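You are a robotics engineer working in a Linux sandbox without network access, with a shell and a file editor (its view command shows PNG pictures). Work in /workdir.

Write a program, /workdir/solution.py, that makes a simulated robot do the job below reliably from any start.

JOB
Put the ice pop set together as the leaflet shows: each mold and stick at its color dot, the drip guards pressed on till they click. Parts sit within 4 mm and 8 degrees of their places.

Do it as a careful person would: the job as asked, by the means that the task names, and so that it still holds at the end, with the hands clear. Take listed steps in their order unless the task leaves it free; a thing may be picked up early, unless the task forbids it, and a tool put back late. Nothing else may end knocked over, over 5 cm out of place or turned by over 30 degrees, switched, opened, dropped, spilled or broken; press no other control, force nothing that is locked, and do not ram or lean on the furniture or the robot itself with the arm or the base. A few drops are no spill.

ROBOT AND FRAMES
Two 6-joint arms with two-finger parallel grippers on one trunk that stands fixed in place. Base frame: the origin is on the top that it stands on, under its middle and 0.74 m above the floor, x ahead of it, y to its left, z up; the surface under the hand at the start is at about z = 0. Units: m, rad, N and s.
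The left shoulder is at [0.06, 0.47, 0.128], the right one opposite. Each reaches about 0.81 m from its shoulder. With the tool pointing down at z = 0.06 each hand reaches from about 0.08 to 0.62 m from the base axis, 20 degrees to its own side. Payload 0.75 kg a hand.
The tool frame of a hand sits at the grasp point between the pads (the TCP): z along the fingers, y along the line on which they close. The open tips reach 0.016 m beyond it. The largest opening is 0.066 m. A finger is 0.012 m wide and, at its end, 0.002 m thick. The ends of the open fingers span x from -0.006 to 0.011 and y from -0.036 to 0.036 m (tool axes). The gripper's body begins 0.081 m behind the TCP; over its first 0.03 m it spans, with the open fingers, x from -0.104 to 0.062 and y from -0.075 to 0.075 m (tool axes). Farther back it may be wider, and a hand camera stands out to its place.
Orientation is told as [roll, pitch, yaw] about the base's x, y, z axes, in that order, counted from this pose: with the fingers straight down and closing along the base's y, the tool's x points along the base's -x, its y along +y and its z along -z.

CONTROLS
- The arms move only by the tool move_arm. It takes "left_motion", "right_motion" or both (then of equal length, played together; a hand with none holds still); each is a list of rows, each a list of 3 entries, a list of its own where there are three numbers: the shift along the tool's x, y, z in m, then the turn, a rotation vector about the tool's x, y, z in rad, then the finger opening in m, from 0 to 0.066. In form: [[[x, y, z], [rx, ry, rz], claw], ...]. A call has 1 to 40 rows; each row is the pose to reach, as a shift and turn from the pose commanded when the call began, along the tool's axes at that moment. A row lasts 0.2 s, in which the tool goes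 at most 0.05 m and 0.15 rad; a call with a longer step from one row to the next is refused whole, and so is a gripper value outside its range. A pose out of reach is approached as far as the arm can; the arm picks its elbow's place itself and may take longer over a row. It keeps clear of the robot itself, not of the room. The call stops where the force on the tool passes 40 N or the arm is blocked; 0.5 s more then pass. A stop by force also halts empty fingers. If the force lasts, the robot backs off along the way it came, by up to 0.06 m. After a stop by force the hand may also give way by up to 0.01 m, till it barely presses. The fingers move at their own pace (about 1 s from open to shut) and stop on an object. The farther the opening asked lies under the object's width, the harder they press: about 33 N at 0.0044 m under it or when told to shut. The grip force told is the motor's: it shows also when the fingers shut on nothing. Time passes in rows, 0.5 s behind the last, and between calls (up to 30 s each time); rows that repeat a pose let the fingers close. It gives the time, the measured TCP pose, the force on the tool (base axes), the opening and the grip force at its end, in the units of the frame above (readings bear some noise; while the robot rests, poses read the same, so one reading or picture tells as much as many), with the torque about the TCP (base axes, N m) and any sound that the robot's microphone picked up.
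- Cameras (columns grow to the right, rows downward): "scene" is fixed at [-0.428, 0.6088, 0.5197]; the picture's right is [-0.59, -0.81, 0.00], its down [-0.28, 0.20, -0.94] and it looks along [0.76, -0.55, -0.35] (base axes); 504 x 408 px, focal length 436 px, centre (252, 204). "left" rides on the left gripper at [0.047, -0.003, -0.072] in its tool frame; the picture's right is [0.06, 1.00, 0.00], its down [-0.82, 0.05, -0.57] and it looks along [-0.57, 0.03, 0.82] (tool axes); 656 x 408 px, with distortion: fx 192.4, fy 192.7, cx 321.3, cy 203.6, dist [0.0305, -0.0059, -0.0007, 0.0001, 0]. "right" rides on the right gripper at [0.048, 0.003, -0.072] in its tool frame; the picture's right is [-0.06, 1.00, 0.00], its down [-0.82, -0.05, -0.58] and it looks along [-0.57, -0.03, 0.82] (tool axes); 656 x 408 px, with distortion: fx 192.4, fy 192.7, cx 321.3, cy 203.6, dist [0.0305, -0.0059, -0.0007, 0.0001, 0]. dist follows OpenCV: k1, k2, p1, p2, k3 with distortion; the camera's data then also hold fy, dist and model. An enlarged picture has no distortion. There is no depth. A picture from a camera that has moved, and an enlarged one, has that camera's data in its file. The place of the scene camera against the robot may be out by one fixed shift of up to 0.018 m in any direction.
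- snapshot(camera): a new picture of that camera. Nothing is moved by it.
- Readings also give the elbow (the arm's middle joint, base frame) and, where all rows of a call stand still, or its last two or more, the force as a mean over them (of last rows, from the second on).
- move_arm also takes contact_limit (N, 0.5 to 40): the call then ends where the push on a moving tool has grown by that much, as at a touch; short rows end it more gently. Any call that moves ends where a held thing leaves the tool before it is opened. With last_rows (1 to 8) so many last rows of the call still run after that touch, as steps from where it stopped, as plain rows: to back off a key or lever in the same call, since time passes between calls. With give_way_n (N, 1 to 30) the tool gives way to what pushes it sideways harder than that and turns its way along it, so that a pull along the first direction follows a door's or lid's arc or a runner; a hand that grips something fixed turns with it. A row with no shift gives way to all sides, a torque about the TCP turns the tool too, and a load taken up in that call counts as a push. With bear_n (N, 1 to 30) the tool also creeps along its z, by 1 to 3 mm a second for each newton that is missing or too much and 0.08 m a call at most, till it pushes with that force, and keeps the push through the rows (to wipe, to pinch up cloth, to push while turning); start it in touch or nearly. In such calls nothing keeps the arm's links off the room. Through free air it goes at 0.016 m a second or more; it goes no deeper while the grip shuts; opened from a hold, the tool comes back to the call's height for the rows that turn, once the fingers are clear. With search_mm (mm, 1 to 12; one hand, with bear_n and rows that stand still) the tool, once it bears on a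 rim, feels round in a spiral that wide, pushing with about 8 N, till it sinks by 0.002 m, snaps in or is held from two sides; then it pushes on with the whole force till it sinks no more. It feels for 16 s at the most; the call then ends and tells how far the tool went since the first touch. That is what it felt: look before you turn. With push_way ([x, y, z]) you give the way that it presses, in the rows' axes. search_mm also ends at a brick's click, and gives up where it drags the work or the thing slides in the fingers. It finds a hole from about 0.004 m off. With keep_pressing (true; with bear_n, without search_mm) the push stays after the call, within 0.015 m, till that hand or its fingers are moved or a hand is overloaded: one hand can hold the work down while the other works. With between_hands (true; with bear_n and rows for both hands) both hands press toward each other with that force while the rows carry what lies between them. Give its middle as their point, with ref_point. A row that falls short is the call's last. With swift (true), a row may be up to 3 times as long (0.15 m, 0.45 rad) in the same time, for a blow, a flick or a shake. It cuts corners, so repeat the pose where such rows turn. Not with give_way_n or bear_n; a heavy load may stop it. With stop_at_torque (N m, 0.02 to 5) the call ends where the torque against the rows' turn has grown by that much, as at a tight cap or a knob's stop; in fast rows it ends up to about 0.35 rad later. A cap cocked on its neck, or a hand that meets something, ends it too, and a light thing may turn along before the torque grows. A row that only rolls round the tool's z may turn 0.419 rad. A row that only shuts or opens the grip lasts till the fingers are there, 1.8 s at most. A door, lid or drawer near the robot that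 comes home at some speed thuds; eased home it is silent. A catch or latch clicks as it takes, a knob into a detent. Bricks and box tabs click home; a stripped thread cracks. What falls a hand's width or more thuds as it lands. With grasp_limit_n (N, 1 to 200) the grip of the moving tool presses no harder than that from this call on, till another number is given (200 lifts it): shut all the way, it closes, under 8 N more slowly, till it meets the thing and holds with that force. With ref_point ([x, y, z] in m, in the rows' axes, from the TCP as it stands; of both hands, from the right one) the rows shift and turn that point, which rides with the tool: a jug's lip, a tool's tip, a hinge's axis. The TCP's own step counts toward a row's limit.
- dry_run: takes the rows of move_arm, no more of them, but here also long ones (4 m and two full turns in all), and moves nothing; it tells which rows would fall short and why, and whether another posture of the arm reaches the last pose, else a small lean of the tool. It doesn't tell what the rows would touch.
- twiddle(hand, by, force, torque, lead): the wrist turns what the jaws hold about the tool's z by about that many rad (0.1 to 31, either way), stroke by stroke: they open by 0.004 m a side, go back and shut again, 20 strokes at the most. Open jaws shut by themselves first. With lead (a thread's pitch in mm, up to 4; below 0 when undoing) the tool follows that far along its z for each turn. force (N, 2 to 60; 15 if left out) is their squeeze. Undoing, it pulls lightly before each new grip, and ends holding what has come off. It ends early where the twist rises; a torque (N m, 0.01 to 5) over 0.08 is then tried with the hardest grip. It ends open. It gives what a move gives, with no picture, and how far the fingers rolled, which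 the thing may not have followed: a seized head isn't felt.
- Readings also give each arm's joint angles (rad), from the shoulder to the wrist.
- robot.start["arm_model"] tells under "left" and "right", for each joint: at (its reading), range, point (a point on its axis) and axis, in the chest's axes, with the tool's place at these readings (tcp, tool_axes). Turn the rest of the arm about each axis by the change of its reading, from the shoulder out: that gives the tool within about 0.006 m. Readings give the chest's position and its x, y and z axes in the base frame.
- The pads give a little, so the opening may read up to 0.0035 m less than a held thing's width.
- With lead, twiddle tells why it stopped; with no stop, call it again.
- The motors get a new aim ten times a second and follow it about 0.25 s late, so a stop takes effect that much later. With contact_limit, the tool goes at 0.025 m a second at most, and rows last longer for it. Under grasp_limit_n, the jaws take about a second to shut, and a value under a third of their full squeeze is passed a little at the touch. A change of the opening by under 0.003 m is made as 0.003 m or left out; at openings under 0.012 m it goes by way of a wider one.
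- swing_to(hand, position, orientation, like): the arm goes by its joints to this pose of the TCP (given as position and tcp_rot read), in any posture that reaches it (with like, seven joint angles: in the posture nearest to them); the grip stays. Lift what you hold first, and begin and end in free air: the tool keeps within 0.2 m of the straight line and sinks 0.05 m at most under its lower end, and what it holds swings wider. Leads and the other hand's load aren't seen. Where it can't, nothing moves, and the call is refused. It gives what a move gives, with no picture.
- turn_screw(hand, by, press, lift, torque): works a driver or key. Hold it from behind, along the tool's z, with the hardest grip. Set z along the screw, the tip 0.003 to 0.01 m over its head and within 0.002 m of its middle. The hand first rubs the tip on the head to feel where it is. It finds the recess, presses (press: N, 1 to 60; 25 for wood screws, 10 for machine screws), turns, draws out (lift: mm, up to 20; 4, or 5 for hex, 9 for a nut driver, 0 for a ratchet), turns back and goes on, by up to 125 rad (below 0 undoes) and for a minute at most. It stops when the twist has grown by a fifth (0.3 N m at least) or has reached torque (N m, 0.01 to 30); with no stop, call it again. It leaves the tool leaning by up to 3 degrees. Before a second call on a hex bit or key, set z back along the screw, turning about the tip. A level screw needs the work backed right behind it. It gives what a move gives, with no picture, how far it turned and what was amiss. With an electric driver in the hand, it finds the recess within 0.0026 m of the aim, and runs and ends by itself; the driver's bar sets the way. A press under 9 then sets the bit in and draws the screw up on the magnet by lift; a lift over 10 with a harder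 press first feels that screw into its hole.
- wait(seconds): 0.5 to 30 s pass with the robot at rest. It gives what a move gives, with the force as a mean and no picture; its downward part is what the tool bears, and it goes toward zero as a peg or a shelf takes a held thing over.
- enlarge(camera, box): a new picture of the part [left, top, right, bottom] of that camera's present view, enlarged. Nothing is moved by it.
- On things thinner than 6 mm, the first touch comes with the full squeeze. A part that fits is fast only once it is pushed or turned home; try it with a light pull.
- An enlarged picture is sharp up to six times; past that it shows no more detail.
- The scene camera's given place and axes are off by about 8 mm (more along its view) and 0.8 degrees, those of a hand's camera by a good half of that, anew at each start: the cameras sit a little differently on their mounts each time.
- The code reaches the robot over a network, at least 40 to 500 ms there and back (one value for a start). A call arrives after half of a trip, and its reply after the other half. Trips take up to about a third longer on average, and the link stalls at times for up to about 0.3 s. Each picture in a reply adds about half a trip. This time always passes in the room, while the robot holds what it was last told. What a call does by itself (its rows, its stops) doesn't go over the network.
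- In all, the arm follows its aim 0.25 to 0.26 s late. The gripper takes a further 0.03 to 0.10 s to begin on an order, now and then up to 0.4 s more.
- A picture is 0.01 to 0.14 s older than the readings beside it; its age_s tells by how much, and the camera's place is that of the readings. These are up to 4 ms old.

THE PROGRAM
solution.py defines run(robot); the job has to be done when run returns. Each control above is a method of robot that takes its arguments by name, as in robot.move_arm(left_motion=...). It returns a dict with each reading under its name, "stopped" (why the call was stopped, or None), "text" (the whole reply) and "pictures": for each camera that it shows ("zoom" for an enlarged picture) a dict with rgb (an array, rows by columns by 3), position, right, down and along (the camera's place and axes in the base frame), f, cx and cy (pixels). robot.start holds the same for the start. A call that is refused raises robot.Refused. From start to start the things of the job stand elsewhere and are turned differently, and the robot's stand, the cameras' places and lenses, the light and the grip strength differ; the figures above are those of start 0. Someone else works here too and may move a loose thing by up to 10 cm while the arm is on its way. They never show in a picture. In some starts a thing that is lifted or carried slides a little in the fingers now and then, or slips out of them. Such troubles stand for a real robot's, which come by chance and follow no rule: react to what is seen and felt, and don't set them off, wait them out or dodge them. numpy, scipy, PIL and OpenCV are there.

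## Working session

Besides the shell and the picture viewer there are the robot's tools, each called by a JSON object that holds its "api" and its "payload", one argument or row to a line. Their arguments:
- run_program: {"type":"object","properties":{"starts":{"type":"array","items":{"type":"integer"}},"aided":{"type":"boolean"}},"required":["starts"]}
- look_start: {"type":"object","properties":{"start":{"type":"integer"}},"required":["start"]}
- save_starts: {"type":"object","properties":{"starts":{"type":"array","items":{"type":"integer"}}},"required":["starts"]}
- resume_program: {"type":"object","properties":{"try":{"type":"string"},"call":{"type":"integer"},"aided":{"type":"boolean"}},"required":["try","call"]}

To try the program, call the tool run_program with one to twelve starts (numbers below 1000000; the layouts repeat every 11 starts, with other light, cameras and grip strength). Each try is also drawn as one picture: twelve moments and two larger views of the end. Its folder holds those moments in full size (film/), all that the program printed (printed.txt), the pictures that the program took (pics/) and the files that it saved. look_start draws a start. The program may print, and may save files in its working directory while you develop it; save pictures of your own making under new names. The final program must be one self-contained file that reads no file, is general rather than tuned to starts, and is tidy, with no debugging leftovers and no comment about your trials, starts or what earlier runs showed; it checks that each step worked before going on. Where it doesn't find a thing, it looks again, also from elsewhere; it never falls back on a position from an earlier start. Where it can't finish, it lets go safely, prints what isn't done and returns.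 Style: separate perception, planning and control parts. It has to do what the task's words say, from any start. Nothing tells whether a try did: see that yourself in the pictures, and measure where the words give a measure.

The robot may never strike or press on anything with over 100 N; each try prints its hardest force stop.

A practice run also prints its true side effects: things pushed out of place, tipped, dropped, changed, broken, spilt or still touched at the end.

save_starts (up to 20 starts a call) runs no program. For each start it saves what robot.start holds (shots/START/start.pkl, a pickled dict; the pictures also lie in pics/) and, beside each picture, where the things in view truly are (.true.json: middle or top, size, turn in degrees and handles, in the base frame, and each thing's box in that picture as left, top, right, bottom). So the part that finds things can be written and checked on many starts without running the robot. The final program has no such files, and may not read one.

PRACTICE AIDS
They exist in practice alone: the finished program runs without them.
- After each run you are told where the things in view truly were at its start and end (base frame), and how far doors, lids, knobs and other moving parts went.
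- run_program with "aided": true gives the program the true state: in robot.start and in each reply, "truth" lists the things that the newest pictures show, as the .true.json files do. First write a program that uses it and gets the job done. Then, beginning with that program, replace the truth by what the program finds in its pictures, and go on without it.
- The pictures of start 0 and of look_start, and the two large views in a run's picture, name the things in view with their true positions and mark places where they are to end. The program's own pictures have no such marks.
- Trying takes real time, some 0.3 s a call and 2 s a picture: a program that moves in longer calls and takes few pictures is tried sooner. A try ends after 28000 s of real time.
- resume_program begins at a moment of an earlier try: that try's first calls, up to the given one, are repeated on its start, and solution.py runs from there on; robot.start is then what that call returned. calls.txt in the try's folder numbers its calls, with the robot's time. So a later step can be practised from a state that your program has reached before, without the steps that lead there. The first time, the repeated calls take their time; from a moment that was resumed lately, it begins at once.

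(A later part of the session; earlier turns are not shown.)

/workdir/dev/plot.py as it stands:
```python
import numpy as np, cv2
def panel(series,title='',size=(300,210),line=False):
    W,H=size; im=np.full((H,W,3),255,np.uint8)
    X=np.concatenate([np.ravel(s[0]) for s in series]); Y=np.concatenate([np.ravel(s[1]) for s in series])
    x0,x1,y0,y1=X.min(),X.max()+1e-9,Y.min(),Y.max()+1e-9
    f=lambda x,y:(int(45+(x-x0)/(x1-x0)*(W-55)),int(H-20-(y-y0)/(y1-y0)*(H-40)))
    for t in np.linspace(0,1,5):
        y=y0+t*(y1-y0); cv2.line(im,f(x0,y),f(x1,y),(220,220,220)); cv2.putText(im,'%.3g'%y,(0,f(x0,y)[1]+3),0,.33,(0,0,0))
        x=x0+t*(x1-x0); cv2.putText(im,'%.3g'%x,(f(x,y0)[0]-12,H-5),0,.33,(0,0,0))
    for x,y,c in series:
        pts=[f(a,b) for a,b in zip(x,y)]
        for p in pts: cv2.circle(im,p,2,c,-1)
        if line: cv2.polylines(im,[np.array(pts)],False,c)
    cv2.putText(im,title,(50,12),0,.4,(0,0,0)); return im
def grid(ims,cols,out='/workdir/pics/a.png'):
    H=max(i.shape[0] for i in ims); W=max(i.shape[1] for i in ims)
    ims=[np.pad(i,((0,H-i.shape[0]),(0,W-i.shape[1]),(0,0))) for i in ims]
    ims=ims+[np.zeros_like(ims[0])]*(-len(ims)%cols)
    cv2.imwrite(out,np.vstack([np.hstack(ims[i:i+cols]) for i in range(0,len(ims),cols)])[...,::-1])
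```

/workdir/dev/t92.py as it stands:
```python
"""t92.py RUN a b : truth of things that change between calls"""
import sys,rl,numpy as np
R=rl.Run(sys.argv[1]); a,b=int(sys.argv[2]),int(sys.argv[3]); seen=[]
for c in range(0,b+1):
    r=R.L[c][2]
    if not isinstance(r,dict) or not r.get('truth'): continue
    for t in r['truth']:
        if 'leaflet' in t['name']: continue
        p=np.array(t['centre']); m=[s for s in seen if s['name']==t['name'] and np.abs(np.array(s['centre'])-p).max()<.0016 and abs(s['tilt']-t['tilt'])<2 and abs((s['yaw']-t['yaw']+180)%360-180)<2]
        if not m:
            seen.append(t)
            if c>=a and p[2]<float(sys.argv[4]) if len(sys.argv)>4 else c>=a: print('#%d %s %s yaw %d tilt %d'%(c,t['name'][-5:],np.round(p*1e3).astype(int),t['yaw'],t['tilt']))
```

```bash
cd /workdir/dev; export OMP_NUM_THREADS=1; python t92.py 030_start12 490 680 | cut -c1-200 | tail -70
```

```text
#544 stick [ 133 -124    5] yaw -133 tilt 90
#545 stick [ 132 -124   55] yaw 168 tilt 90
#546 stick [ 132 -124   56] yaw -170 tilt 90
#547 stick [ 29 204  36] yaw -61 tilt 90
#549 stick [ 30 200  22] yaw -61 tilt 90
#550 stick [ 33 202  20] yaw -61 tilt 89
#551 stick [ 31 200  15] yaw -62 tilt 90
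#552 stick [ 31 201  17] yaw -61 tilt 89
#553 stick [ 31 200  13] yaw -61 tilt 90
#558 stick [ -2 182  58] yaw -61 tilt 90
#559 stick [ -1 183  11] yaw -61 tilt 90
#573 stick [ -1 183  60] yaw -61 tilt 90
#575 stick [134 -12 169] yaw 155 tilt 0
#577 stick [133 -18 163] yaw 155 tilt 5
#578 stick [133 -16 158] yaw 155 tilt 5
#579 stick [133 -17 156] yaw 155 tilt 5
#580 stick [133 -17 154] yaw 155 tilt 5
#584 stick [133 -18 152] yaw 156 tilt 6
#585 stick [131 -18 167] yaw 156 tilt 6
#587 stick [135 -10 164] yaw 156 tilt 7
#589 stick [134 -17 163] yaw 155 tilt 7
#590 stick [132 -16 156] yaw 155 tilt 7
#591 stick [132 -17 154] yaw 155 tilt 7
#594 guard [134 -19  96] yaw 155 tilt 1
#597 stick [135 -12 163] yaw 155 tilt 8
#599 stick [132 -16 160] yaw 155 tilt 8
#604 stick [133 -17 152] yaw 156 tilt 8
#607 stick [132 -17 160] yaw 156 tilt 10
#609 stick [134 -10 159] yaw 155 tilt 11
#611 stick [134 -16 159] yaw 155 tilt 11
#612 stick [133 -17 155] yaw 155 tilt 11
#613 stick [133 -17 153] yaw 155 tilt 11
#619 stick [132 -16 156] yaw 155 tilt 13
#621 stick [134 -10 158] yaw 155 tilt 14
#623 stick [134 -15 155] yaw 155 tilt 14
#624 stick [133 -15 152] yaw 155 tilt 14
#625  mold [133 -19  49] yaw -25 tilt 0
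#630 stick [133 -13 153] yaw 155 tilt 16
#632 stick [133 -15 152] yaw 155 tilt 16
#635 stick [133 -15 151] yaw 155 tilt 18
#637  mold [137  -9  53] yaw -25 tilt 18
#637 stick [136  -6 142] yaw 155 tilt 34
#637 guard [143   4  98] yaw 155 tilt 18
#638 stand [220 -52   9] yaw 156 tilt 0
#638  mold [302 -97  49] yaw 156 tilt 0
#638  mold [245 -72  49] yaw 156 tilt 0
#638 stick [245 -72  85] yaw -24 tilt 0
#638  mold [188 -47  49] yaw 156 tilt 0
#638 stick [188 -47  85] yaw -24 tilt 0
#638  mold [135 -14  52] yaw -24 tilt 40
#638 stick [139  -2 127] yaw 155 tilt 37
#638 guard [245 -72  96] yaw 156 tilt 0
#638 guard [148  13  87] yaw 156 tilt 40
#638 guard [188 -47  96] yaw 156 tilt 0
#639 stand [213 -82   9] yaw 166 tilt 0
#639  mold [ 302 -112   49] yaw 166 tilt 0
#639 stick [ 302 -112   85] yaw -15 tilt 0
#639  mold [241 -97  49] yaw 166 tilt 0
#639 stick [242 -97  85] yaw -14 tilt 0
#639  mold [181 -83  49] yaw 166 tilt 0
#639 stick [181 -83  85] yaw -14 tilt 0
#639  mold [127 -46  43] yaw -12 tilt 81
#639 stick [141   6  85] yaw 155 tilt 54
#639 guard [241 -97  96] yaw 166 tilt 0
#639 guard [ 302 -112   96] yaw 166 tilt 0
#639 guard [138  -1  50] yaw 168 tilt 81
#639 guard [181 -83  96] yaw 166 tilt 0
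#641  mold [127 -45  42] yaw -12 tilt 84
#641 stick [132   5  84] yaw 162 tilt 98
#641 guard [137   1  47] yaw 168 tilt 84Traceback (most recent call last):
  File "/workdir/dev/t92.py", line 5, in <module>
    r=R.L[c][2]
      ~~~^^^
IndexError: list index out of range
```

```bash
cd /workdir/dev; export OMP_NUM_THREADS=1; cat t98.py; python t98.py 030_start12 525 528 576 583 640 643
```

```text
import rl,sys,cv2,numpy as np
from plot import grid
run=sys.argv[1]; L=rl.load(run)
grid([rl.text(cv2.resize(rl.picture(run,L,int(i))['rgb'],None,fx=.5,fy=.5),'%s %s'%(i,L[int(i)][1]['camera'])) for i in sys.argv[2:]],4,'/workdir/pics/a.png')
```

View /workdir/pics/a.png

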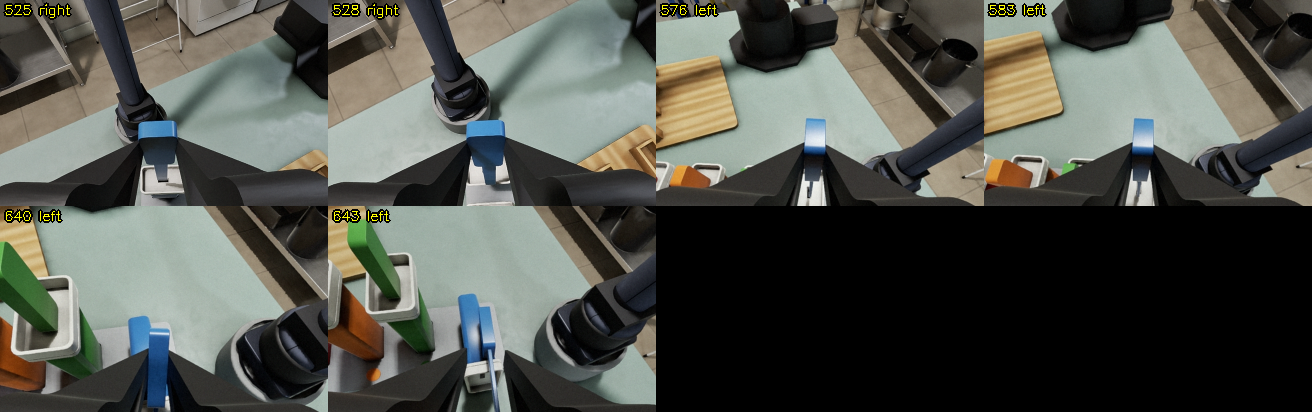

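```bash
cd /workdir; cat src/f_planning.py
```

```text
# ---------------------------------------------------------------------------------------------------------------------
# Planning
# ---------------------------------------------------------------------------------------------------------------------

AMPLE = 0.03  # a gap that counts as plenty
TIGHTNESS = MM * np.array([-3, 0, 0.5, 5, 15]), (7, 3, 1.2, 0.2, 0)  # gaps and their costs; below zero they eat into margins
OVER_PARTS = 0.145  # a height that clears whatever part stands on the table
APPROACH = 0.045  # the straight stretch before a grip and after a release
HOVER = 0.014  # the height over its entry from which a part goes straight down
PAD = shift(0.003, 0, 0.008)  # the middle of the pads in the tool's frame
TIPS = shift(0.0035, 0, 0.016)
PRESS_OPENING = 0.01
DRAW = 0.03  # how far a wedged mold is drawn along the table
OPEN_HAND = hand_spheres(WIDEST)
HAND_HULL = OPEN_HAND[(OPEN_HAND[:, Z] < -0.075) | (np.abs(OPEN_HAND[:, Y]) > 0.034), :3]


def lowest_point(tools, spheres):
    return (tools[..., Z, :3] @ spheres[:, :3].T - spheres[:, 3]).min(-1) + tools[..., Z, 3]


@dataclass
class Record:
    """The postures that one arm has failed to take."""
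    barred: list = field(default_factory=list)  # it was stopped short of them
    unreached: list = field(default_factory=list)  # no way led to them


class Surroundings:
    """What one arm has to keep clear of. Its hand, with what that holds, is given as spheres in the tool's frame."""

    def __init__(self, calibration, blocks, ground, record):
        self.calibration, self.ground = calibration, ground
        self.barred, self.unreached = np.reshape(record.barred, (-1, 6)), np.reshape(record.unreached, (-1, 6))
        self.blocks = FIXED_BLOCKS + list(blocks)

    def block_gaps(self, points, radii, blocks=None):
        """For each row of spheres the least gap to the table or a block, up to what counts as ample."""
        radii = np.broadcast_to(radii, points.shape[:-1]).ravel()
        flat = points.reshape(-1, 3)
        gaps = np.minimum(flat[:, Z] - radii, AMPLE) if blocks is None else np.full(len(flat), AMPLE)
        lowest = np.argsort(flat[:, Z])
        x, y, z = flat[lowest].T.copy()
        for block in blocks or self.blocks:
            centre, extent = block.pose[:3, 3], np.abs(block.pose[:3, :3]) @ block.half + radii.max(initial=0) + AMPLE
            below = slice(np.searchsorted(z, centre[Z] + extent[Z]))
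            near = lowest[below][(np.abs(x[below] - centre[X]) < extent[X]) & (np.abs(y[below] - centre[Y]) < extent[Y])]
            gaps[near] = np.minimum(gaps[near], block.distance(flat[near]) - radii[near])
        return gaps.reshape(points.shape[:-1]).min(-1)

    def clearance(self, joints, spheres):
        """The least gap of arm and hand in each of these postures."""
        gaps = [np.zeros(0)]
        for first in range(0, joints.size // 6, 500):
            batch = joints.reshape(-1, 6)[first:first + 500]
            _, upper, fore, _, _, _, tool = self.calibration.links(batch)
            arm = np.concatenate([place_points(upper, np.linspace((0, 0, 0.2), (0, 0, 0.3), 3)),
                                  place_points(fore, np.linspace((0, 0, 0), (FOREARM, 0, 0), 8))], 1)
            hand = place_points(tool, spheres[:, :3])
            body = place_points(invert(fore) @ tool, BODY_POINTS[BODY_POINTS[:, Z] > -0.14])
            body[..., X] -= np.clip(body[..., X], 0, FOREARM)
            gaps.append(np.min([self.block_gaps(hand, spheres[:, 3]), self.block_gaps(arm, 0.045),
                                self.block_gaps(place_points(tool_pose(self.calibration.side, batch), HAND_HULL), 0.0, KEEP_OUT),
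                                (self.ground.gaps(hand) - spheres[:, 3]).min(-1), 2 * (length(body).min(-1) - 0.035)], 0))
        from_barred = length(joints[..., None, :] - self.barred).min(-1, initial=np.inf)
        return np.minimum(np.concatenate(gaps).reshape(joints.shape[:-1]), 0.1 * (from_barred - 0.15))

    def postures(self, tools, gap):
        """The joint angles for those of the tool poses that the open hand can take, high over the parts."""
        joints = self.calibration.joints(tools[lowest_point(tools, OPEN_HAND) > OVER_PARTS])
        joints = joints[joint_room(joints) > 0.1]
        return joints[self.clearance(joints, OPEN_HAND) > gap]

    def drawbacks(self, way, spheres, costs):
        """Adds to the costs how awkward it is to visit these tool poses in turn; infinite where it cannot be done."""
        tools = np.stack(np.broadcast_arrays(*way), -3)
        lean = np.arccos(np.clip(-tools[..., 0, Z, Z], -1, 1))
        costs = np.where(lean < 70 * DEG, costs + 0.6 * lean, np.inf)
        able = np.isfinite(costs)
        joints = self.calibration.joints(tools[able])
        room = joint_room(joints).min(-1)
        fine = (room > 0.05) & (np.ptp(joints, axis=1).max(-1) < 1.2) & (lowest_point(tools[able][:, 0], spheres) > 0)
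        gaps = np.full(len(joints), -AMPLE)
        gaps[fine] = self.clearance(joints[fine], spheres).min(-1)
        snags = (np.abs(joints[:, :1, :3] - self.unreached[:, :3]).max(-1, initial=0) < 0.4).sum(1)
        costs[able] += snags + np.interp(gaps, *TIGHTNESS, left=np.inf) + 3 * np.maximum(0.3 - room, 0)
        return costs

    def route(self, start, goal, spheres):
        """Joint angles that lead from one posture to another and keep clear, by way of a third if need be; else None."""
        path = self.arch(start, goal, spheres, 80)
        if path is None:
            stops = high_postures(self)
            for stop in stops[np.argsort(length(stops - start) + length(stops - goal))][:60:4]:
                legs = [self.arch(start, stop, spheres, 12), self.arch(stop, goal, spheres, 12)]
                if legs[0] is not None and legs[1] is not None:
                    return np.vstack(legs)
        return path

    def arch(self, start, goal, spheres, attempts):
        """An arch of joint angles between two postures that keeps clear, and over the parts if it can; else None."""
        ends = np.array([start, goal])
        tools = self.calibration.tool(ends)
        motion = jacobian(self.calibration.side, ends) * np.array([1, 1, 1, 0.15, 0.15, 0.15])[:, None]
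        spread = np.swapaxes(motion, 1, 2) @ np.linalg.inv(motion @ np.swapaxes(motion, 1, 2) + 0.002 * np.eye(6))
        share = np.linspace(0, 1, 14 + int(np.abs(goal - start).max() / 0.06))[:, None]
        end_gaps, end_heights = self.clearance(ends, spheres) - 2 * MM, lowest_point(tools, spheres) - 0.01
        wanted = np.minimum((end_gaps + 0.05 * np.hstack([share, 1 - share])).min(1), 0.02)
        random, options = np.random.default_rng(0), []
        for attempt in range(attempts):
            rise = np.zeros((2, 6))
            rise[:, Z] = 0.04 * attempt if attempt < 8 else random.uniform(0, 0.35, 2)
            if attempt >= 8:
                rise[:, :2] = random.normal(0, 0.0014 * attempt, (2, 2))
            inner = np.clip(ends + (spread @ rise[..., None])[..., 0], JOINT_LOW + 0.03, JOINT_HIGH - 0.03)
            path = ((1 - share) ** 3 * start + 3 * share * (1 - share) ** 2 * inner[0]
                    + 3 * share ** 2 * (1 - share) * inner[1] + share ** 3 * goal)
            along, gaps = self.calibration.tool(path), self.clearance(path, spheres)
            heights = np.minimum((end_heights + 0.7 * length(along[:, None, :2, 3] - tools[:, :2, 3])).min(1), OVER_PARTS)
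            if gaps.min() > min(0, *end_gaps) and joint_room(path).min() > min(0, *joint_room(ends) - 0.05):
                options.append((max(0, *wanted - gaps) + 0.2 * max(0, *heights - lowest_point(along, spheres)), path))
            if options and min(flaw for flaw, _ in options) <= 2e-4 * max(attempt - 7, 0):
                break
        return min(options, key=lambda option: option[0])[1] if options else None


def arm_blocks(calibration, joints):
    """An arm at rest as obstacles for the other one."""
    shoulder, upper, fore, _, wrist, _, tool = calibration.links(joints)
    bend = (upper @ shift(0, 0, UPPER_ARM[Z] + 0.03))[:3, 3]
    return [Block.rod(shoulder[:3, 3], bend, 0.06), Block.rod(fore[:3, 3], wrist[:3, 3], 0.06),
            Block(tool @ shift(-0.028, 0, -0.115), (0.11, 0.1, 0.14))]


def high_postures(around):
    """Postures with the hand pointing down from over everything, spread over the arm's half of the table."""
    outward = np.sign(SHOULDER[around.calibration.side][Y])
    x, y, roll = combinations(np.arange(-0.2, 0.55, 0.075), outward * np.arange(0, 0.7, 0.075), np.arange(8) * 45 * DEG)
    return around.postures(shift(x, y, TALLEST + 0.045) @ turn(Z, roll) @ POINTING_DOWN, 0.02)


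def home_posture(around):
    """Where an arm waits out of the way of the other."""
    postures = high_postures(around)
    aside = length(around.calibration.tool(postures)[:, :2, 3] - SHOULDER[around.calibration.side][:2] - (0.2, 0))
    return postures[np.argmin(aside + 0.02 * np.abs(postures[:, 5]))]


def survey_postures(around, present, sample, views, focus):
    """The postures whose views add much to the views so far, the best first; a sample view tells what they show."""
    cells = CELLS[::5, ::5][around.ground.inward[::5, ::5] > -0.08]
    reaches = {side: length(cells[:, :2] - SHOULDER[side][:2]) for side in SIDES}
    reach = reaches[around.calibration.side]
    cells = cells[(reach > 0.11) & (reach < 0.65) & (reach <= np.min(list(reaches.values()), 0))]
    times = sum((cells_shown(view, cells) for view in views), np.zeros(len(cells)))
    worth = np.maximum(1 - 0.65 * times, 0) * (5 * CELL) ** 2
    if focus is not None:
        worth *= 1 + 10 * np.exp(-(length(cells[:, :2] - focus[:2]) / 0.15) ** 2)
    postures = high_postures(around)
    gains = cells_shown(sample, place_points(sample.camera @ invert(around.calibration.camera(postures)), cells)) @ worth
    order = np.argsort(-gains / (3 + np.abs(postures - present).max(1)))
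    return postures[order[gains[order] > 0.008]]


def viewing_postures(around, target, distances):
    """Postures all round that have a point in that part of the hand camera's picture which the fingers leave free."""
    distance, lean, heading, roll = combinations(distances, np.array([0, 20, 38, 52]) * DEG, np.arange(8) * 45 * DEG,
                                                 np.arange(12) * 30 * DEG)
    tools = (shift(*target) @ turn(Z, heading) @ turn(Y, lean) @ turn(Z, roll - heading) @ POINTING_DOWN
             @ shift(-0.03, 0, -distance))
    return around.postures(tools[(lean > 0) | (heading == 0)], 0.02)


def calibration_postures(around, stand, count):
    """The postures whose views of the stand together tell the most about the arm's errors."""
    postures = viewing_postures(around, stand[:3, 3], (0.17, 0.23, 0.29))
    slopes = around.calibration.sensitivity(postures, stand) / Sighting.NOISE[:, None]
    gains, chosen = np.swapaxes(slopes, 1, 2) @ slopes, []
    information = np.diag(np.r_[Calibration.SPREAD, 0.01, 0.01, 0.05] ** -2.0)
    for _ in range(min(count, len(postures))):
        best = np.argmax(np.linalg.slogdet(information + gains)[1])
        information, gains[best] = information + gains[best], 0
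        chosen.append(postures[best])
    return chosen


def inspection_postures(around, present, spot, views):
    """Postures with a close and free view of a spot from another side than these views, the best first."""
    postures = viewing_postures(around, spot, max(OVER_PARTS + 0.02 - spot[Z], 0.1) + np.array([0, 0.035, 0.07]))
    if not len(postures):
        return postures
    rays = around.calibration.camera(postures)[:, :3, 3] - spot
    blocked = around.block_gaps(spot + rays[:, None] * np.linspace(0.2, 1, 12)[:, None], 0.0) < 0.01
    alike = sum(unit(rays) @ unit(view.camera[:3, 3] - spot) > np.cos(30 * DEG) for view in views)
    return postures[np.argsort(0.3 * np.abs(postures - present).max(1) + 6 * length(rays) + 2 * blocked + 3 * alike)]


def grasps_of(shape):
    """For each of the two ways across a part: its width, tool poses in its frame, and their costs."""
    step, sets = STEPS[shape], []
    height, aside, setback, lean, flip = combinations(list(step.grips), step.asides, step.setbacks, list(step.leans), (0, np.pi))
    costs = np.abs(aside) + 50 * setback + [step.grips[z] + step.leans[angle] for z, angle in zip(height, lean)]
    blocks = Part(shape, WHITE, np.eye(4)).blocks()
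    for across, heading, cost in ((X, np.pi / 2, 0.0), (Y, 0.0, step.wide_cost)):
        poses = (turn(Z, heading + flip) @ shift(aside * shape.half[1 - across], 0, height) @ turn(Y, -lean * DEG)
                 @ POINTING_DOWN @ invert(PAD) @ shift(z=-setback))
        body = place_points(poses, BODY_POINTS).reshape(-1, 3)
        tips = place_points(poses @ TIPS, np.outer((-0.005, 0, 0.005), (1, 0, 0))).reshape(-1, 3)
        body_gap, tip_gap = [np.min([block.distance(points) for block in blocks], 0).reshape(len(poses), -1).min(1)
                             for points in (body, tips)]
        free = (body_gap > 0.012) & ((tip_gap < -0.0028) | (setback < 0.004))
        sets.append((2 * shape.half[across], poses[free], cost + costs[free]))
    return sets


def tips_down(height, heading, lean):
    """Poses of the tool with the lower corner of its fingertips at a height."""
    return shift(z=height + 0.0065 * np.abs(np.sin(lean))) @ turn(Z, heading) @ turn(Y, lean) @ POINTING_DOWN @ invert(TIPS)


def tight_grasps():
    """The like for a stick that lies flat beside something: across its blade, and from end to end of its handle."""
    for width, places, tips, heading in ((0.0114, (0.002, -0.02, -0.042), -0.003, 0.0), (0.0436, (0.0341,), 0.0018, np.pi / 2)):
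        place, flip, lean = combinations(places, (0, np.pi), np.arange(-40, 41, 8) * DEG)
        yield width, shift(z=place) @ turn(Y, -np.pi / 2) @ tips_down(tips, heading + flip, lean), 3 + 2 * np.abs(lean)


GRASPS = {shape: grasps_of(shape) for shape in STEPS}
GRASPS[STICK] += tight_grasps()


def hooks():
    """Poses of the open tool in a mold's frame with one fingertip in its mouth, and the ways in which they draw it."""
    lean, heading, sign = combinations(np.array([0, -30, 30, -38, 38, -45, 45]) * DEG, (np.pi / 2, -np.pi / 2), (-1, 1))
    beside = shift(0.0025 * np.sign(lean), sign * (WIDEST / 2 + 0.003), MOLD.half[Z])
    poses = turn(Z, heading) @ beside @ turn(Y, lean) @ POINTING_DOWN @ shift(z=0.008) @ invert(TIPS)
    return poses, shift(y=sign * DRAW)


def centred(grasp, planned):
    """A grasp as the closing fingers leave it: what it differs from the planned one stays only along the pads."""
    return planned @ PAD @ from_twist(to_twist(invert(planned @ PAD) @ grasp @ PAD) * (1, 0, 1, 0, 1, 0)) @ invert(PAD)


def opening_for(width):
    return min(width + 0.012, WIDEST)


def lookout(shape, depth, tool):
    """The tool's pose from which the camera shows both the held part and where it is to go."""
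    aside, above = STEPS[shape].lookout
    return shift(z=depth + above) @ tool @ shift(-aside)


@dataclass
class Place:
    """Where a part can be let go: on a base at a slot or, without a base, on the table."""
    offset: np.ndarray
    base: Part = None
    depth: float = 0.0
    drop: float = 0.0

    @property
    def pose(self):
        return self.offset if self.base is None else self.base.pose @ self.offset


@dataclass
class Transfer:
    """A part's way toward a slot in one hand: straight there, or to a rest on the table."""
    part: Part
    slot: int
    side: str
    width: float
    grasp: np.ndarray
    rest: Place
    cost: float
    attempts: int = 0


class Planner:
    """Chooses arms, grips and places."""
    EASY, FAIR = 3.0, 7.0  # the costs up to which no detour, and no further detour, is sought
    DETOUR = 1.0  # the cost of a rest on the table

    def __init__(self, scene, calibrations, records):
        self.scene, self.calibrations, self.records, self.homes = scene, calibrations, records, {}
        self.random, self.troubles = np.random.default_rng(0), 0  # the troubles since the job last got on

    def surroundings(self, side, *without, besides=(), other_joints=None):
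        other = SIDES[1 - SIDES.index(side)]
        other_arm = arm_blocks(self.calibrations[other], self.homes[other] if other_joints is None else other_joints)
        blocks = [*self.scene.blocks(*without), *besides, *other_arm]
        return Surroundings(self.calibrations[side], blocks, self.scene.ground, self.records[side])

    def whim(self, costs):
        """Varies the costs after troubles, so that the same thing is not tried over and over."""
        return costs + self.random.uniform(0, 0.3 * min(self.troubles, 4), np.shape(costs))

    def seats(self, shape, slot):
        step, base = STEPS[shape], self.scene.seated(STEPS[shape].base, slot)
        return [Place(seat_on_base(shape, slot) @ shift(z=drop) @ turn(Z, flip), base, step.depth - drop, drop)
                for drop in step.drops for flip in (0, np.pi) if base]

    def rests(self, shape, near, way, count=8, spacing=0.06):
        axis, angle = way
        return [Place(shift(*spot) @ turn(Z, heading * DEG) @ shape.resting(turn(axis, angle * DEG)))
                for spot in self.scene.free_spots(near, count, spacing) for heading in range(0, 360 if angle % 180 else 180, 30)]

    def pick_costs(self, side, part, poses, width, grasps, costs, besides=()):
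        """The costs of gripping a part in each of the poses (rows) with each of the grasps (columns)."""
        tools = poses[:, None] @ grasps
        way = [tools, tools @ shift(z=-APPROACH), shift(z=STEPS[part.shape].lift) @ tools]
        return self.surroundings(side, part, besides=besides).drawbacks(way, hand_spheres(opening_for(width)), costs)

    def can_grip(self, part, besides=()):
        """Whether a part can be gripped where it lies, with these further blocks in the way."""
        return any(np.isfinite(self.pick_costs(side, part, part.pose[None], *grasps, besides)).any()
                   for side in SIDES for grasps in GRASPS[part.shape])

    def put_costs(self, side, part, places, width, grasps, costs):
        """The costs of setting a part down in each of the places (rows) with each of the grasps (columns)."""
        tools = np.array([place.pose for place in places])[:, None] @ grasps
        depths, drops = np.array([[(place.depth, place.drop)] for place in places]).transpose(2, 0, 1)
        way = [tools, tools @ shift(z=-APPROACH), shift(z=depths + HOVER) @ tools, lookout(part.shape, depths, tools)]
        return self.surroundings(side, part).drawbacks(way, hand_spheres(opening_for(width)), costs + 40 * (drops - drops.min()))

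    def legs(self, part, slot):
        """For each arm and way across the part: the grasps with their costs where it lies and at its seat."""
        for side, (width, grasps, costs) in itertools.product(SIDES, GRASPS[part.shape]):
            yield (side, width, grasps, self.pick_costs(side, part, part.pose[None], width, grasps, self.whim(costs))[0],
                   self.put_costs(side, part, self.seats(part.shape, slot), width, grasps, costs).min(0))

    def direct(self, part, slot):
        options = []
        for side, width, grasps, pick, put in self.legs(part, slot):
            best = np.argmin(pick + put)
            options.append(Transfer(part, slot, side, width, grasps[best], None, pick[best] + put[best]))
        return min(options, key=lambda option: option.cost)

    def detour(self, part, slot):
        """The first half of the best way by a rest on the table."""
        legs, options = list(self.legs(part, slot)), []
        for way in STEPS[part.shape].rests:
            rests = self.rests(part.shape, (part.pose[:3, 3] + self.scene.seat(part.shape, slot)[:3, 3]) / 2, way)
            if not rests or any(option.cost < self.FAIR for option in options):
                break
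            poses = np.array([rest.pose for rest in rests])
            onward = np.inf
            for side, width, grasps, _, put in legs:
                best = np.argsort(put)[:16]
                onward = np.minimum(onward, self.pick_costs(side, part, poses, width, grasps[best], put[best]).min(1))
            for side, width, grasps, pick, _ in legs:
                best = np.argsort(pick)[:40]
                costs = self.put_costs(side, part, rests, width, grasps[best], pick[best] + self.DETOUR + onward[:, None])
                row, column = np.unravel_index(np.argmin(costs), costs.shape)
                options.append(Transfer(part, slot, side, width, grasps[best[column]], rests[row], costs[row, column]))
        return options

    def long_detour(self, part, slot):
        """The first leg of the best way by up to three rests, which lie spread out so that some have room round them."""
        legs, own_costs = list(self.legs(part, slot)), [costs for _ in SIDES for *_, costs in GRASPS[part.shape]]
        rests = [rest for way in STEPS[part.shape].rests
                 for rest in self.rests(part.shape, self.scene.stand.pose[:3, 3], way, 12, 0.11)]
        if not rests:
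            return []
        visits = [self.put_costs(side, part, rests, width, grasps, 0.0) for side, width, grasps, *_ in legs]
        from_grasp, options = [put for *_, put in legs], []
        for _ in range(3):
            from_rest = self.DETOUR + np.min([(visit + costs).min(1) for visit, costs in zip(visits, from_grasp)], 0)[:, None]
            from_grasp = [np.minimum(costs, own + (visit + from_rest).min(0))
                          for visit, costs, own in zip(visits, from_grasp, own_costs)]
        for (side, width, grasps, pick, _), visit in zip(legs, visits):
            costs = pick + visit + from_rest
            row, column = np.unravel_index(np.argmin(costs), costs.shape)
            options.append(Transfer(part, slot, side, width, grasps[column], rests[row], costs[row, column]))
        return options

    def next_transfer(self, shape):
        """What to move next, if anything: first the parts that could not be gripped once the seats are filled."""
        seats = self.scene.open_seats(shape)
        loose = [part for part in self.scene.parts if part.shape is shape and not part.fixed and self.can_grip(part)]
        filled = [block for seat in seats.values() for block in Part(shape, WHITE, seat).blocks()]
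        for parts in ([part for part in loose if not self.can_grip(part, filled)], loose):
            transfer = self.best_transfer([[(part, slot) for part in parts if part.colour == self.scene.colour(shape, slot)]
                                           for slot in seats])
            if transfer:
                return transfer
        return None

    def best_transfer(self, tasks):
        """Given the choice of parts for each slot: the most awkward of the easy transfers, as it would only get harder;
        failing that the best of all, or None.
        """
        options = [min((self.direct(*task) for task in choices), key=lambda option: option.cost)
                   for choices in tasks if choices]
        if any(option.cost < self.EASY for option in options):
            return max((option for option in options if option.cost < self.EASY), key=lambda option: option.cost)
        for task in itertools.chain(*tasks):
            options += self.detour(*task)
            if min(option.cost for option in options) < self.FAIR:
                break
        else:
            for task in itertools.chain(*tasks):
                options += self.long_detour(*task)
                if np.isfinite(min(option.cost for option in options)):
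                    break
        return min((option for option in options if np.isfinite(option.cost)), key=lambda option: option.cost, default=None)

    def place_for(self, transfer, seat_allowed):
        """The best place for a held part, as it sits in the hand: its seat, the planned rest or any other; or None."""
        part = transfer.part
        choices = [self.seats(part.shape, transfer.slot)] if seat_allowed and transfer.rest is None else []
        choices += [[transfer.rest]] if transfer.rest else []
        choices = itertools.chain(choices, (self.rests(part.shape, self.scene.stand.pose[:3, 3], way)
                                            for way in STEPS[part.shape].rests))
        for places in filter(None, choices):
            costs = self.put_costs(transfer.side, part, places, transfer.width, transfer.grasp[None], 0.0)[:, 0]
            if np.isfinite(costs.min()):
                return places[np.argmin(costs)]
        return None

    def draw_out(self, mold):
        """For a mold that cannot be gripped where it lies: an arm, a hook and the way to draw it out; else None."""
        if abs(mold.pose[Z, Z]) > 0.4 or self.can_grip(mold):
            return None
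        poses, draws = hooks()
        tools = mold.pose @ poses
        drawn = place_points(tools @ draws @ draws @ invert(tools) @ mold.pose, MOLD.filling)
        options = []
        for side in SIDES:
            around = self.surroundings(side, mold)
            free = (around.block_gaps(drawn, 0.0, around.blocks) > -0.003) & (np.abs(tools[:, Z, Y]) < 0.2)
            costs = around.drawbacks([tools, tools @ shift(z=-APPROACH)], OPEN_HAND, self.whim(np.where(free, 0, np.inf)))
            costs = around.drawbacks([tools @ draws, tools @ draws @ shift(z=-APPROACH)], hand_spheres(PRESS_OPENING), costs)
            options.append((costs.min(), side, poses[np.argmin(costs)], draws[np.argmin(costs)]))
        cost, *plan = min(options, key=lambda option: option[0])
        return plan if np.isfinite(cost) else None

    def press(self, guard, handy):
        """An arm and a pose of its tool in the guard's frame with the fingertips on the guard's floor, or None."""
        heading, lean = combinations(np.arange(4) * np.pi / 2, np.array([0, -12, 12, -24, 24]) * DEG)
        poses = tips_down(TRAY_FLOOR, heading, lean)
        way = [guard.pose @ poses, shift(z=APPROACH) @ guard.pose @ poses]
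        costs = np.array([self.surroundings(side, guard).drawbacks(way, hand_spheres(PRESS_OPENING),
                                                                   self.whim(np.abs(lean) + 0.4 * (side != handy)))
                          for side in SIDES])
        side, best = np.unravel_index(np.argmin(costs), costs.shape)
        return (SIDES[side], poses[best]) if np.isfinite(costs.min()) else None
```

```bash
cd /workdir; sed -n 95,196p src/c_parts.py; grep -n "def fit_in_hand" -A42 src/d_perception.py
```

```text
    def edges_seen(self, eye):
        """The indices of the edge samples that show from the eye, and which of them lie on the outline."""
        rays = unit(eye - self.points)
        first, second = (self.first * rays).sum(1), (self.second * rays).sum(1)
        mark = self.kinds == MARK
        outline = ~mark & (first * second < 0)
        seen = outline | ((self.kinds == CREASE) & (first > 0.15) & (second > 0.15))
        seen[seen] = ~self.hides(eye, self.points[seen])
        through = first > 0.15
        if self.window is not None:
            depth = (self.half[Z] - np.abs(self.points[:, Z])) / np.maximum(first, 0.15)
            through &= (depth < 1e-4) | (np.abs(self.points + rays * depth[:, None])[:, :2] < self.window).all(1)
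        indices = np.flatnonzero(seen | (mark & through))
        return indices, outline[indices]


SLOT_PITCH, SLOT_Y, DOT_Y = 0.062, 0.008, -0.034
SLOT_X = (np.arange(4) - 1.5) * SLOT_PITCH
DOTS = [loft((7.8, 7.8, 7.8, 9.3)) + (x, DOT_Y, 0) for x in SLOT_X]
STAND = Shape("stand", [loft((130, 50, 9.5, -9), (130, 50, 9.5, 9))],
              [loft((130, 50, 9.5, 9))] + [loft((12, 23, 4.5, 9)) + (x, SLOT_Y, 0) for x in SLOT_X] + DOTS,
              spacing=5 * MM, marks_only=True)
MOLD = Shape("mold", [loft((9.7, 21.4, 2.5, -44.3), (14, 25, 5.3, 44.5))], [loft((12, 23, 3.5, 44.5))])
GUARD = Shape("drip guard", [loft((18, 29, 5.8, -1.5), (18, 29, 5.8, 9)), loft((10.7, 21.9, 2.4, -9), (10.7, 21.9, 2.4, -1))],
              [loft((15.6, 26.6, 4.4, 9)), loft((15.4, 26.5, 4.4, 1.6)), loft((2.7, 7.2, 0.5, 1.2)), loft((2.7, 7.2, 0.5, -9))],
              window=(15.6 * MM, 26.6 * MM))
STICK = Shape("stick", [(loft((21.8, 10.8, 3.5, -5), (21.8, 10.8, 3.5, 5)) + (34.1 * MM, 0, 0))[:, ::-1],
                        MM * np.array([(x, y * side, z) for x in (-1.5, 1.5) for side in (-1, 1)
                                       for y, z in ((3, -56), (5.7, -48), (5.7, 13))])])

STICK.lengths[np.abs(STICK.directions[:, X]) > 0.99] *= 3  # its short edges tell the most about its place and lean

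# The ways in which each part can lie: a turn about one of its axes, in degrees.
RESTS = {STAND: [(X, 0)],
         MOLD: [(X, 0), (X, 180)] + [(axis, angle) for axis in (X, Y) for angle in (70, 88, 106)],
         GUARD: [(X, 0), (X, 180)] + [(axis, angle) for axis in (X, Y) for angle in (25, 55, 90, 155)],
         STICK: [(X, 0), (X, 90), (Y, 70), (Y, 90), (Y, 110)]}
BOARD_TOP = 0.008
MOLD_BOARD_HALF, STICK_BOARD_HALF = np.array([0.085, 0.105]), np.array([0.1, 0.12])
MOLD_HOLDERS = [shift(x, y, 0.012) for x in (-0.042, 0.042) for y in (-0.052, 0.052)]
MOLD_HOLDER_HALF, STICK_HOLDER_HALF = (0.02, 0.031, 0.012), (0.014, 0.014, 0.022)


@dataclass
class Step:
    """How one kind of part goes onto what comes before it (its base), and how it is handled."""
    base: Shape
    seat: float  # height of its middle over that of its base
    depth: float  # how far it sinks into its base
    leeway: tuple  # how far off its foot may be, across and along, and still go in
    lift: float  # how far it has to rise to come free of a holder
    grips: dict  # the heights at which it can be gripped, with their drawbacks
    asides: tuple  # how far off its axis it can be gripped, as a share of the way to its edge
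    leans: dict  # the hand's leans against it, in degrees, with their drawbacks; above zero it points to the camera's side
    setbacks: tuple  # how far the pads may stay short of its middle
    wide_cost: float  # drawback of a grip across its wide side
    lookout: tuple  # how far aside of and above its entry it is held to see the base
    drops: tuple  # how far over its seat it may be let go
    rests: tuple  # the ways in which it may be put down for a new grip
    tries: int  # how often its seat is tried before it is put down for a new grip


# From some leans the camera looks straight into a mold's mouth, and cannot tell how it has turned between the pads.
MOLD_LEANS = {0: 0, 15: 0.1, 30: 0.1, 42: 0.3, 52: 0.3, 65: 0.3, 90: 0.75, 135: 0.75, 180: 0.75,
              -15: 0.75, -30: 2.5, -42: 2.5, -52: 2, -65: 1, -90: 0.75, -135: 0.75}
GUARD_LEANS = {lean: 0.15 * (lean < 0) for lean in MOLD_LEANS}
STICK_LEANS = {12: 0, 20: 0.1, 30: 0.3, -53: 0.25, -58: 0.25, -75: 0.3, -90: 0.3, 90: 0.3, 75: 0.5, -110: 0.5, 110: 0.5}
STEPS = {MOLD: Step(STAND, seat=0.0395, depth=0.014, leeway=(0.002, 0.0018), lift=0.04, grips={0.028: 0, 0.01: 0.36},
                    asides=(0,), leans=MOLD_LEANS, setbacks=(0, 0.004, 0.008), wide_cost=0.4, lookout=(0.02, 0.035), drops=(0,),
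                    rests=((X, 0), (Y, 87.2), (X, 87.7), (X, 180)), tries=4),
         GUARD: Step(MOLD, seat=0.0475, depth=0.007, leeway=(0.0014, 0.0014), lift=0.03, grips={0.004: 0},
                     asides=(0, -0.45, 0.45), leans=GUARD_LEANS, setbacks=(0, 0.003, 0.006, 0.0085, 0.011), wide_cost=1.0,
                     lookout=(0.03, 0.035), drops=(0,), rests=((X, 0), (Y, 90), (X, 90), (X, 180)), tries=4),
         STICK: Step(GUARD, seat=-0.011, depth=0.068, leeway=(0.001, 0.0025), lift=0.05,
                     grips={0.038: 0, 0.022: 2.5, 0.049: 2.5}, asides=(0,), leans=STICK_LEANS,
                     setbacks=(0, 0.004, 0.008, 0.011), wide_cost=0.8, lookout=(0.007, 0.022),
                     drops=(0.003, 0.02, 0.035, 0.048), rests=((X, 90), (Y, 90)), tries=9)}
TRAY_FLOOR = 1.4 * MM


def seat_on_base(shape, slot):
    return shift(*((SLOT_X[slot], SLOT_Y) if shape is MOLD else (0, 0)), STEPS[shape].seat)


@dataclass(eq=False)
class Part:
    shape: Shape
    colour: int
    pose: np.ndarray
    slot: int = None  # at which slot it is seated

    @property
    def fixed(self):
        return self.shape is STAND or self.slot is not None

    def blocks(self):
        return [Block(self.pose @ shift(*box.mean(1)), np.ptp(box, axis=1) / 2, 1.5 * MM) for box in self.shape.boxes]

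    def spheres(self):
        """Spheres (x, y, z, radius) that cover the part."""
        points = place_points(self.pose, np.vstack([box_surface(box, 0.015) for box in self.shape.boxes]))
        return np.column_stack([points, np.full(len(points), 2 * MM)])
477:def fit_in_hand(view, part, pads, known, lowered):
478-    """A held part. It can only have slid or turned between the pads, and is taken to have done no more than shows.
479-
480-    Once it is lowered into its base, less of it shows, and a fair fit will do.
481-    """
482-    def merit(fit):
483-        return fit.quality + 0.15 * np.log(fit.support + 1) + 0.1 * fit.filled + 0.7 * fit.covered
484-
485-    finder = Finder(part.shape, part.colour, [view.between_fingers()], known)
486-    if part.colour != WHITE:
487-        finder.sample_patches(pads[:3, 3])
488-    best, steps = lay_in_hand(finder, part.pose, pads, False), np.arange(-18, 19, 2) * MM
489-    for turned in (False,) if part.shape is STICK else (False, True):
490-        if best.quality > 0.62 if lowered else best.quality > 0.9 and best.covered > 0.99:
491-            break
492-        moves = np.column_stack(combinations(steps, steps, np.arange(-96, 97, 6) * DEG if turned else [0.0]))
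493-        poses = pads @ shift(moves[:, 0], 0, moves[:, 1]) @ turn(Y, moves[:, 2]) @ invert(pads) @ part.pose
494-        scores = finder.share(place_points(poses, part.shape.filling)) + finder.coverage(poses, 60)
495-        order, fits = np.argsort(5 * length(moves * (1, 1, 0.005)) - scores), []
496-        while len(order) and len(fits) < 10:
497-            fits.append(lay_in_hand(finder, poses[order[0]], pads, turned))
498-            order = order[length((moves[order] - moves[order[0]]) * (1, 1, 0.03)) > 0.0045]
499-        if max(map(merit, fits)) > merit(best) + 0.08 + 0.06 * turned:
500-            best = max(fits, key=merit)
501-    return best
```

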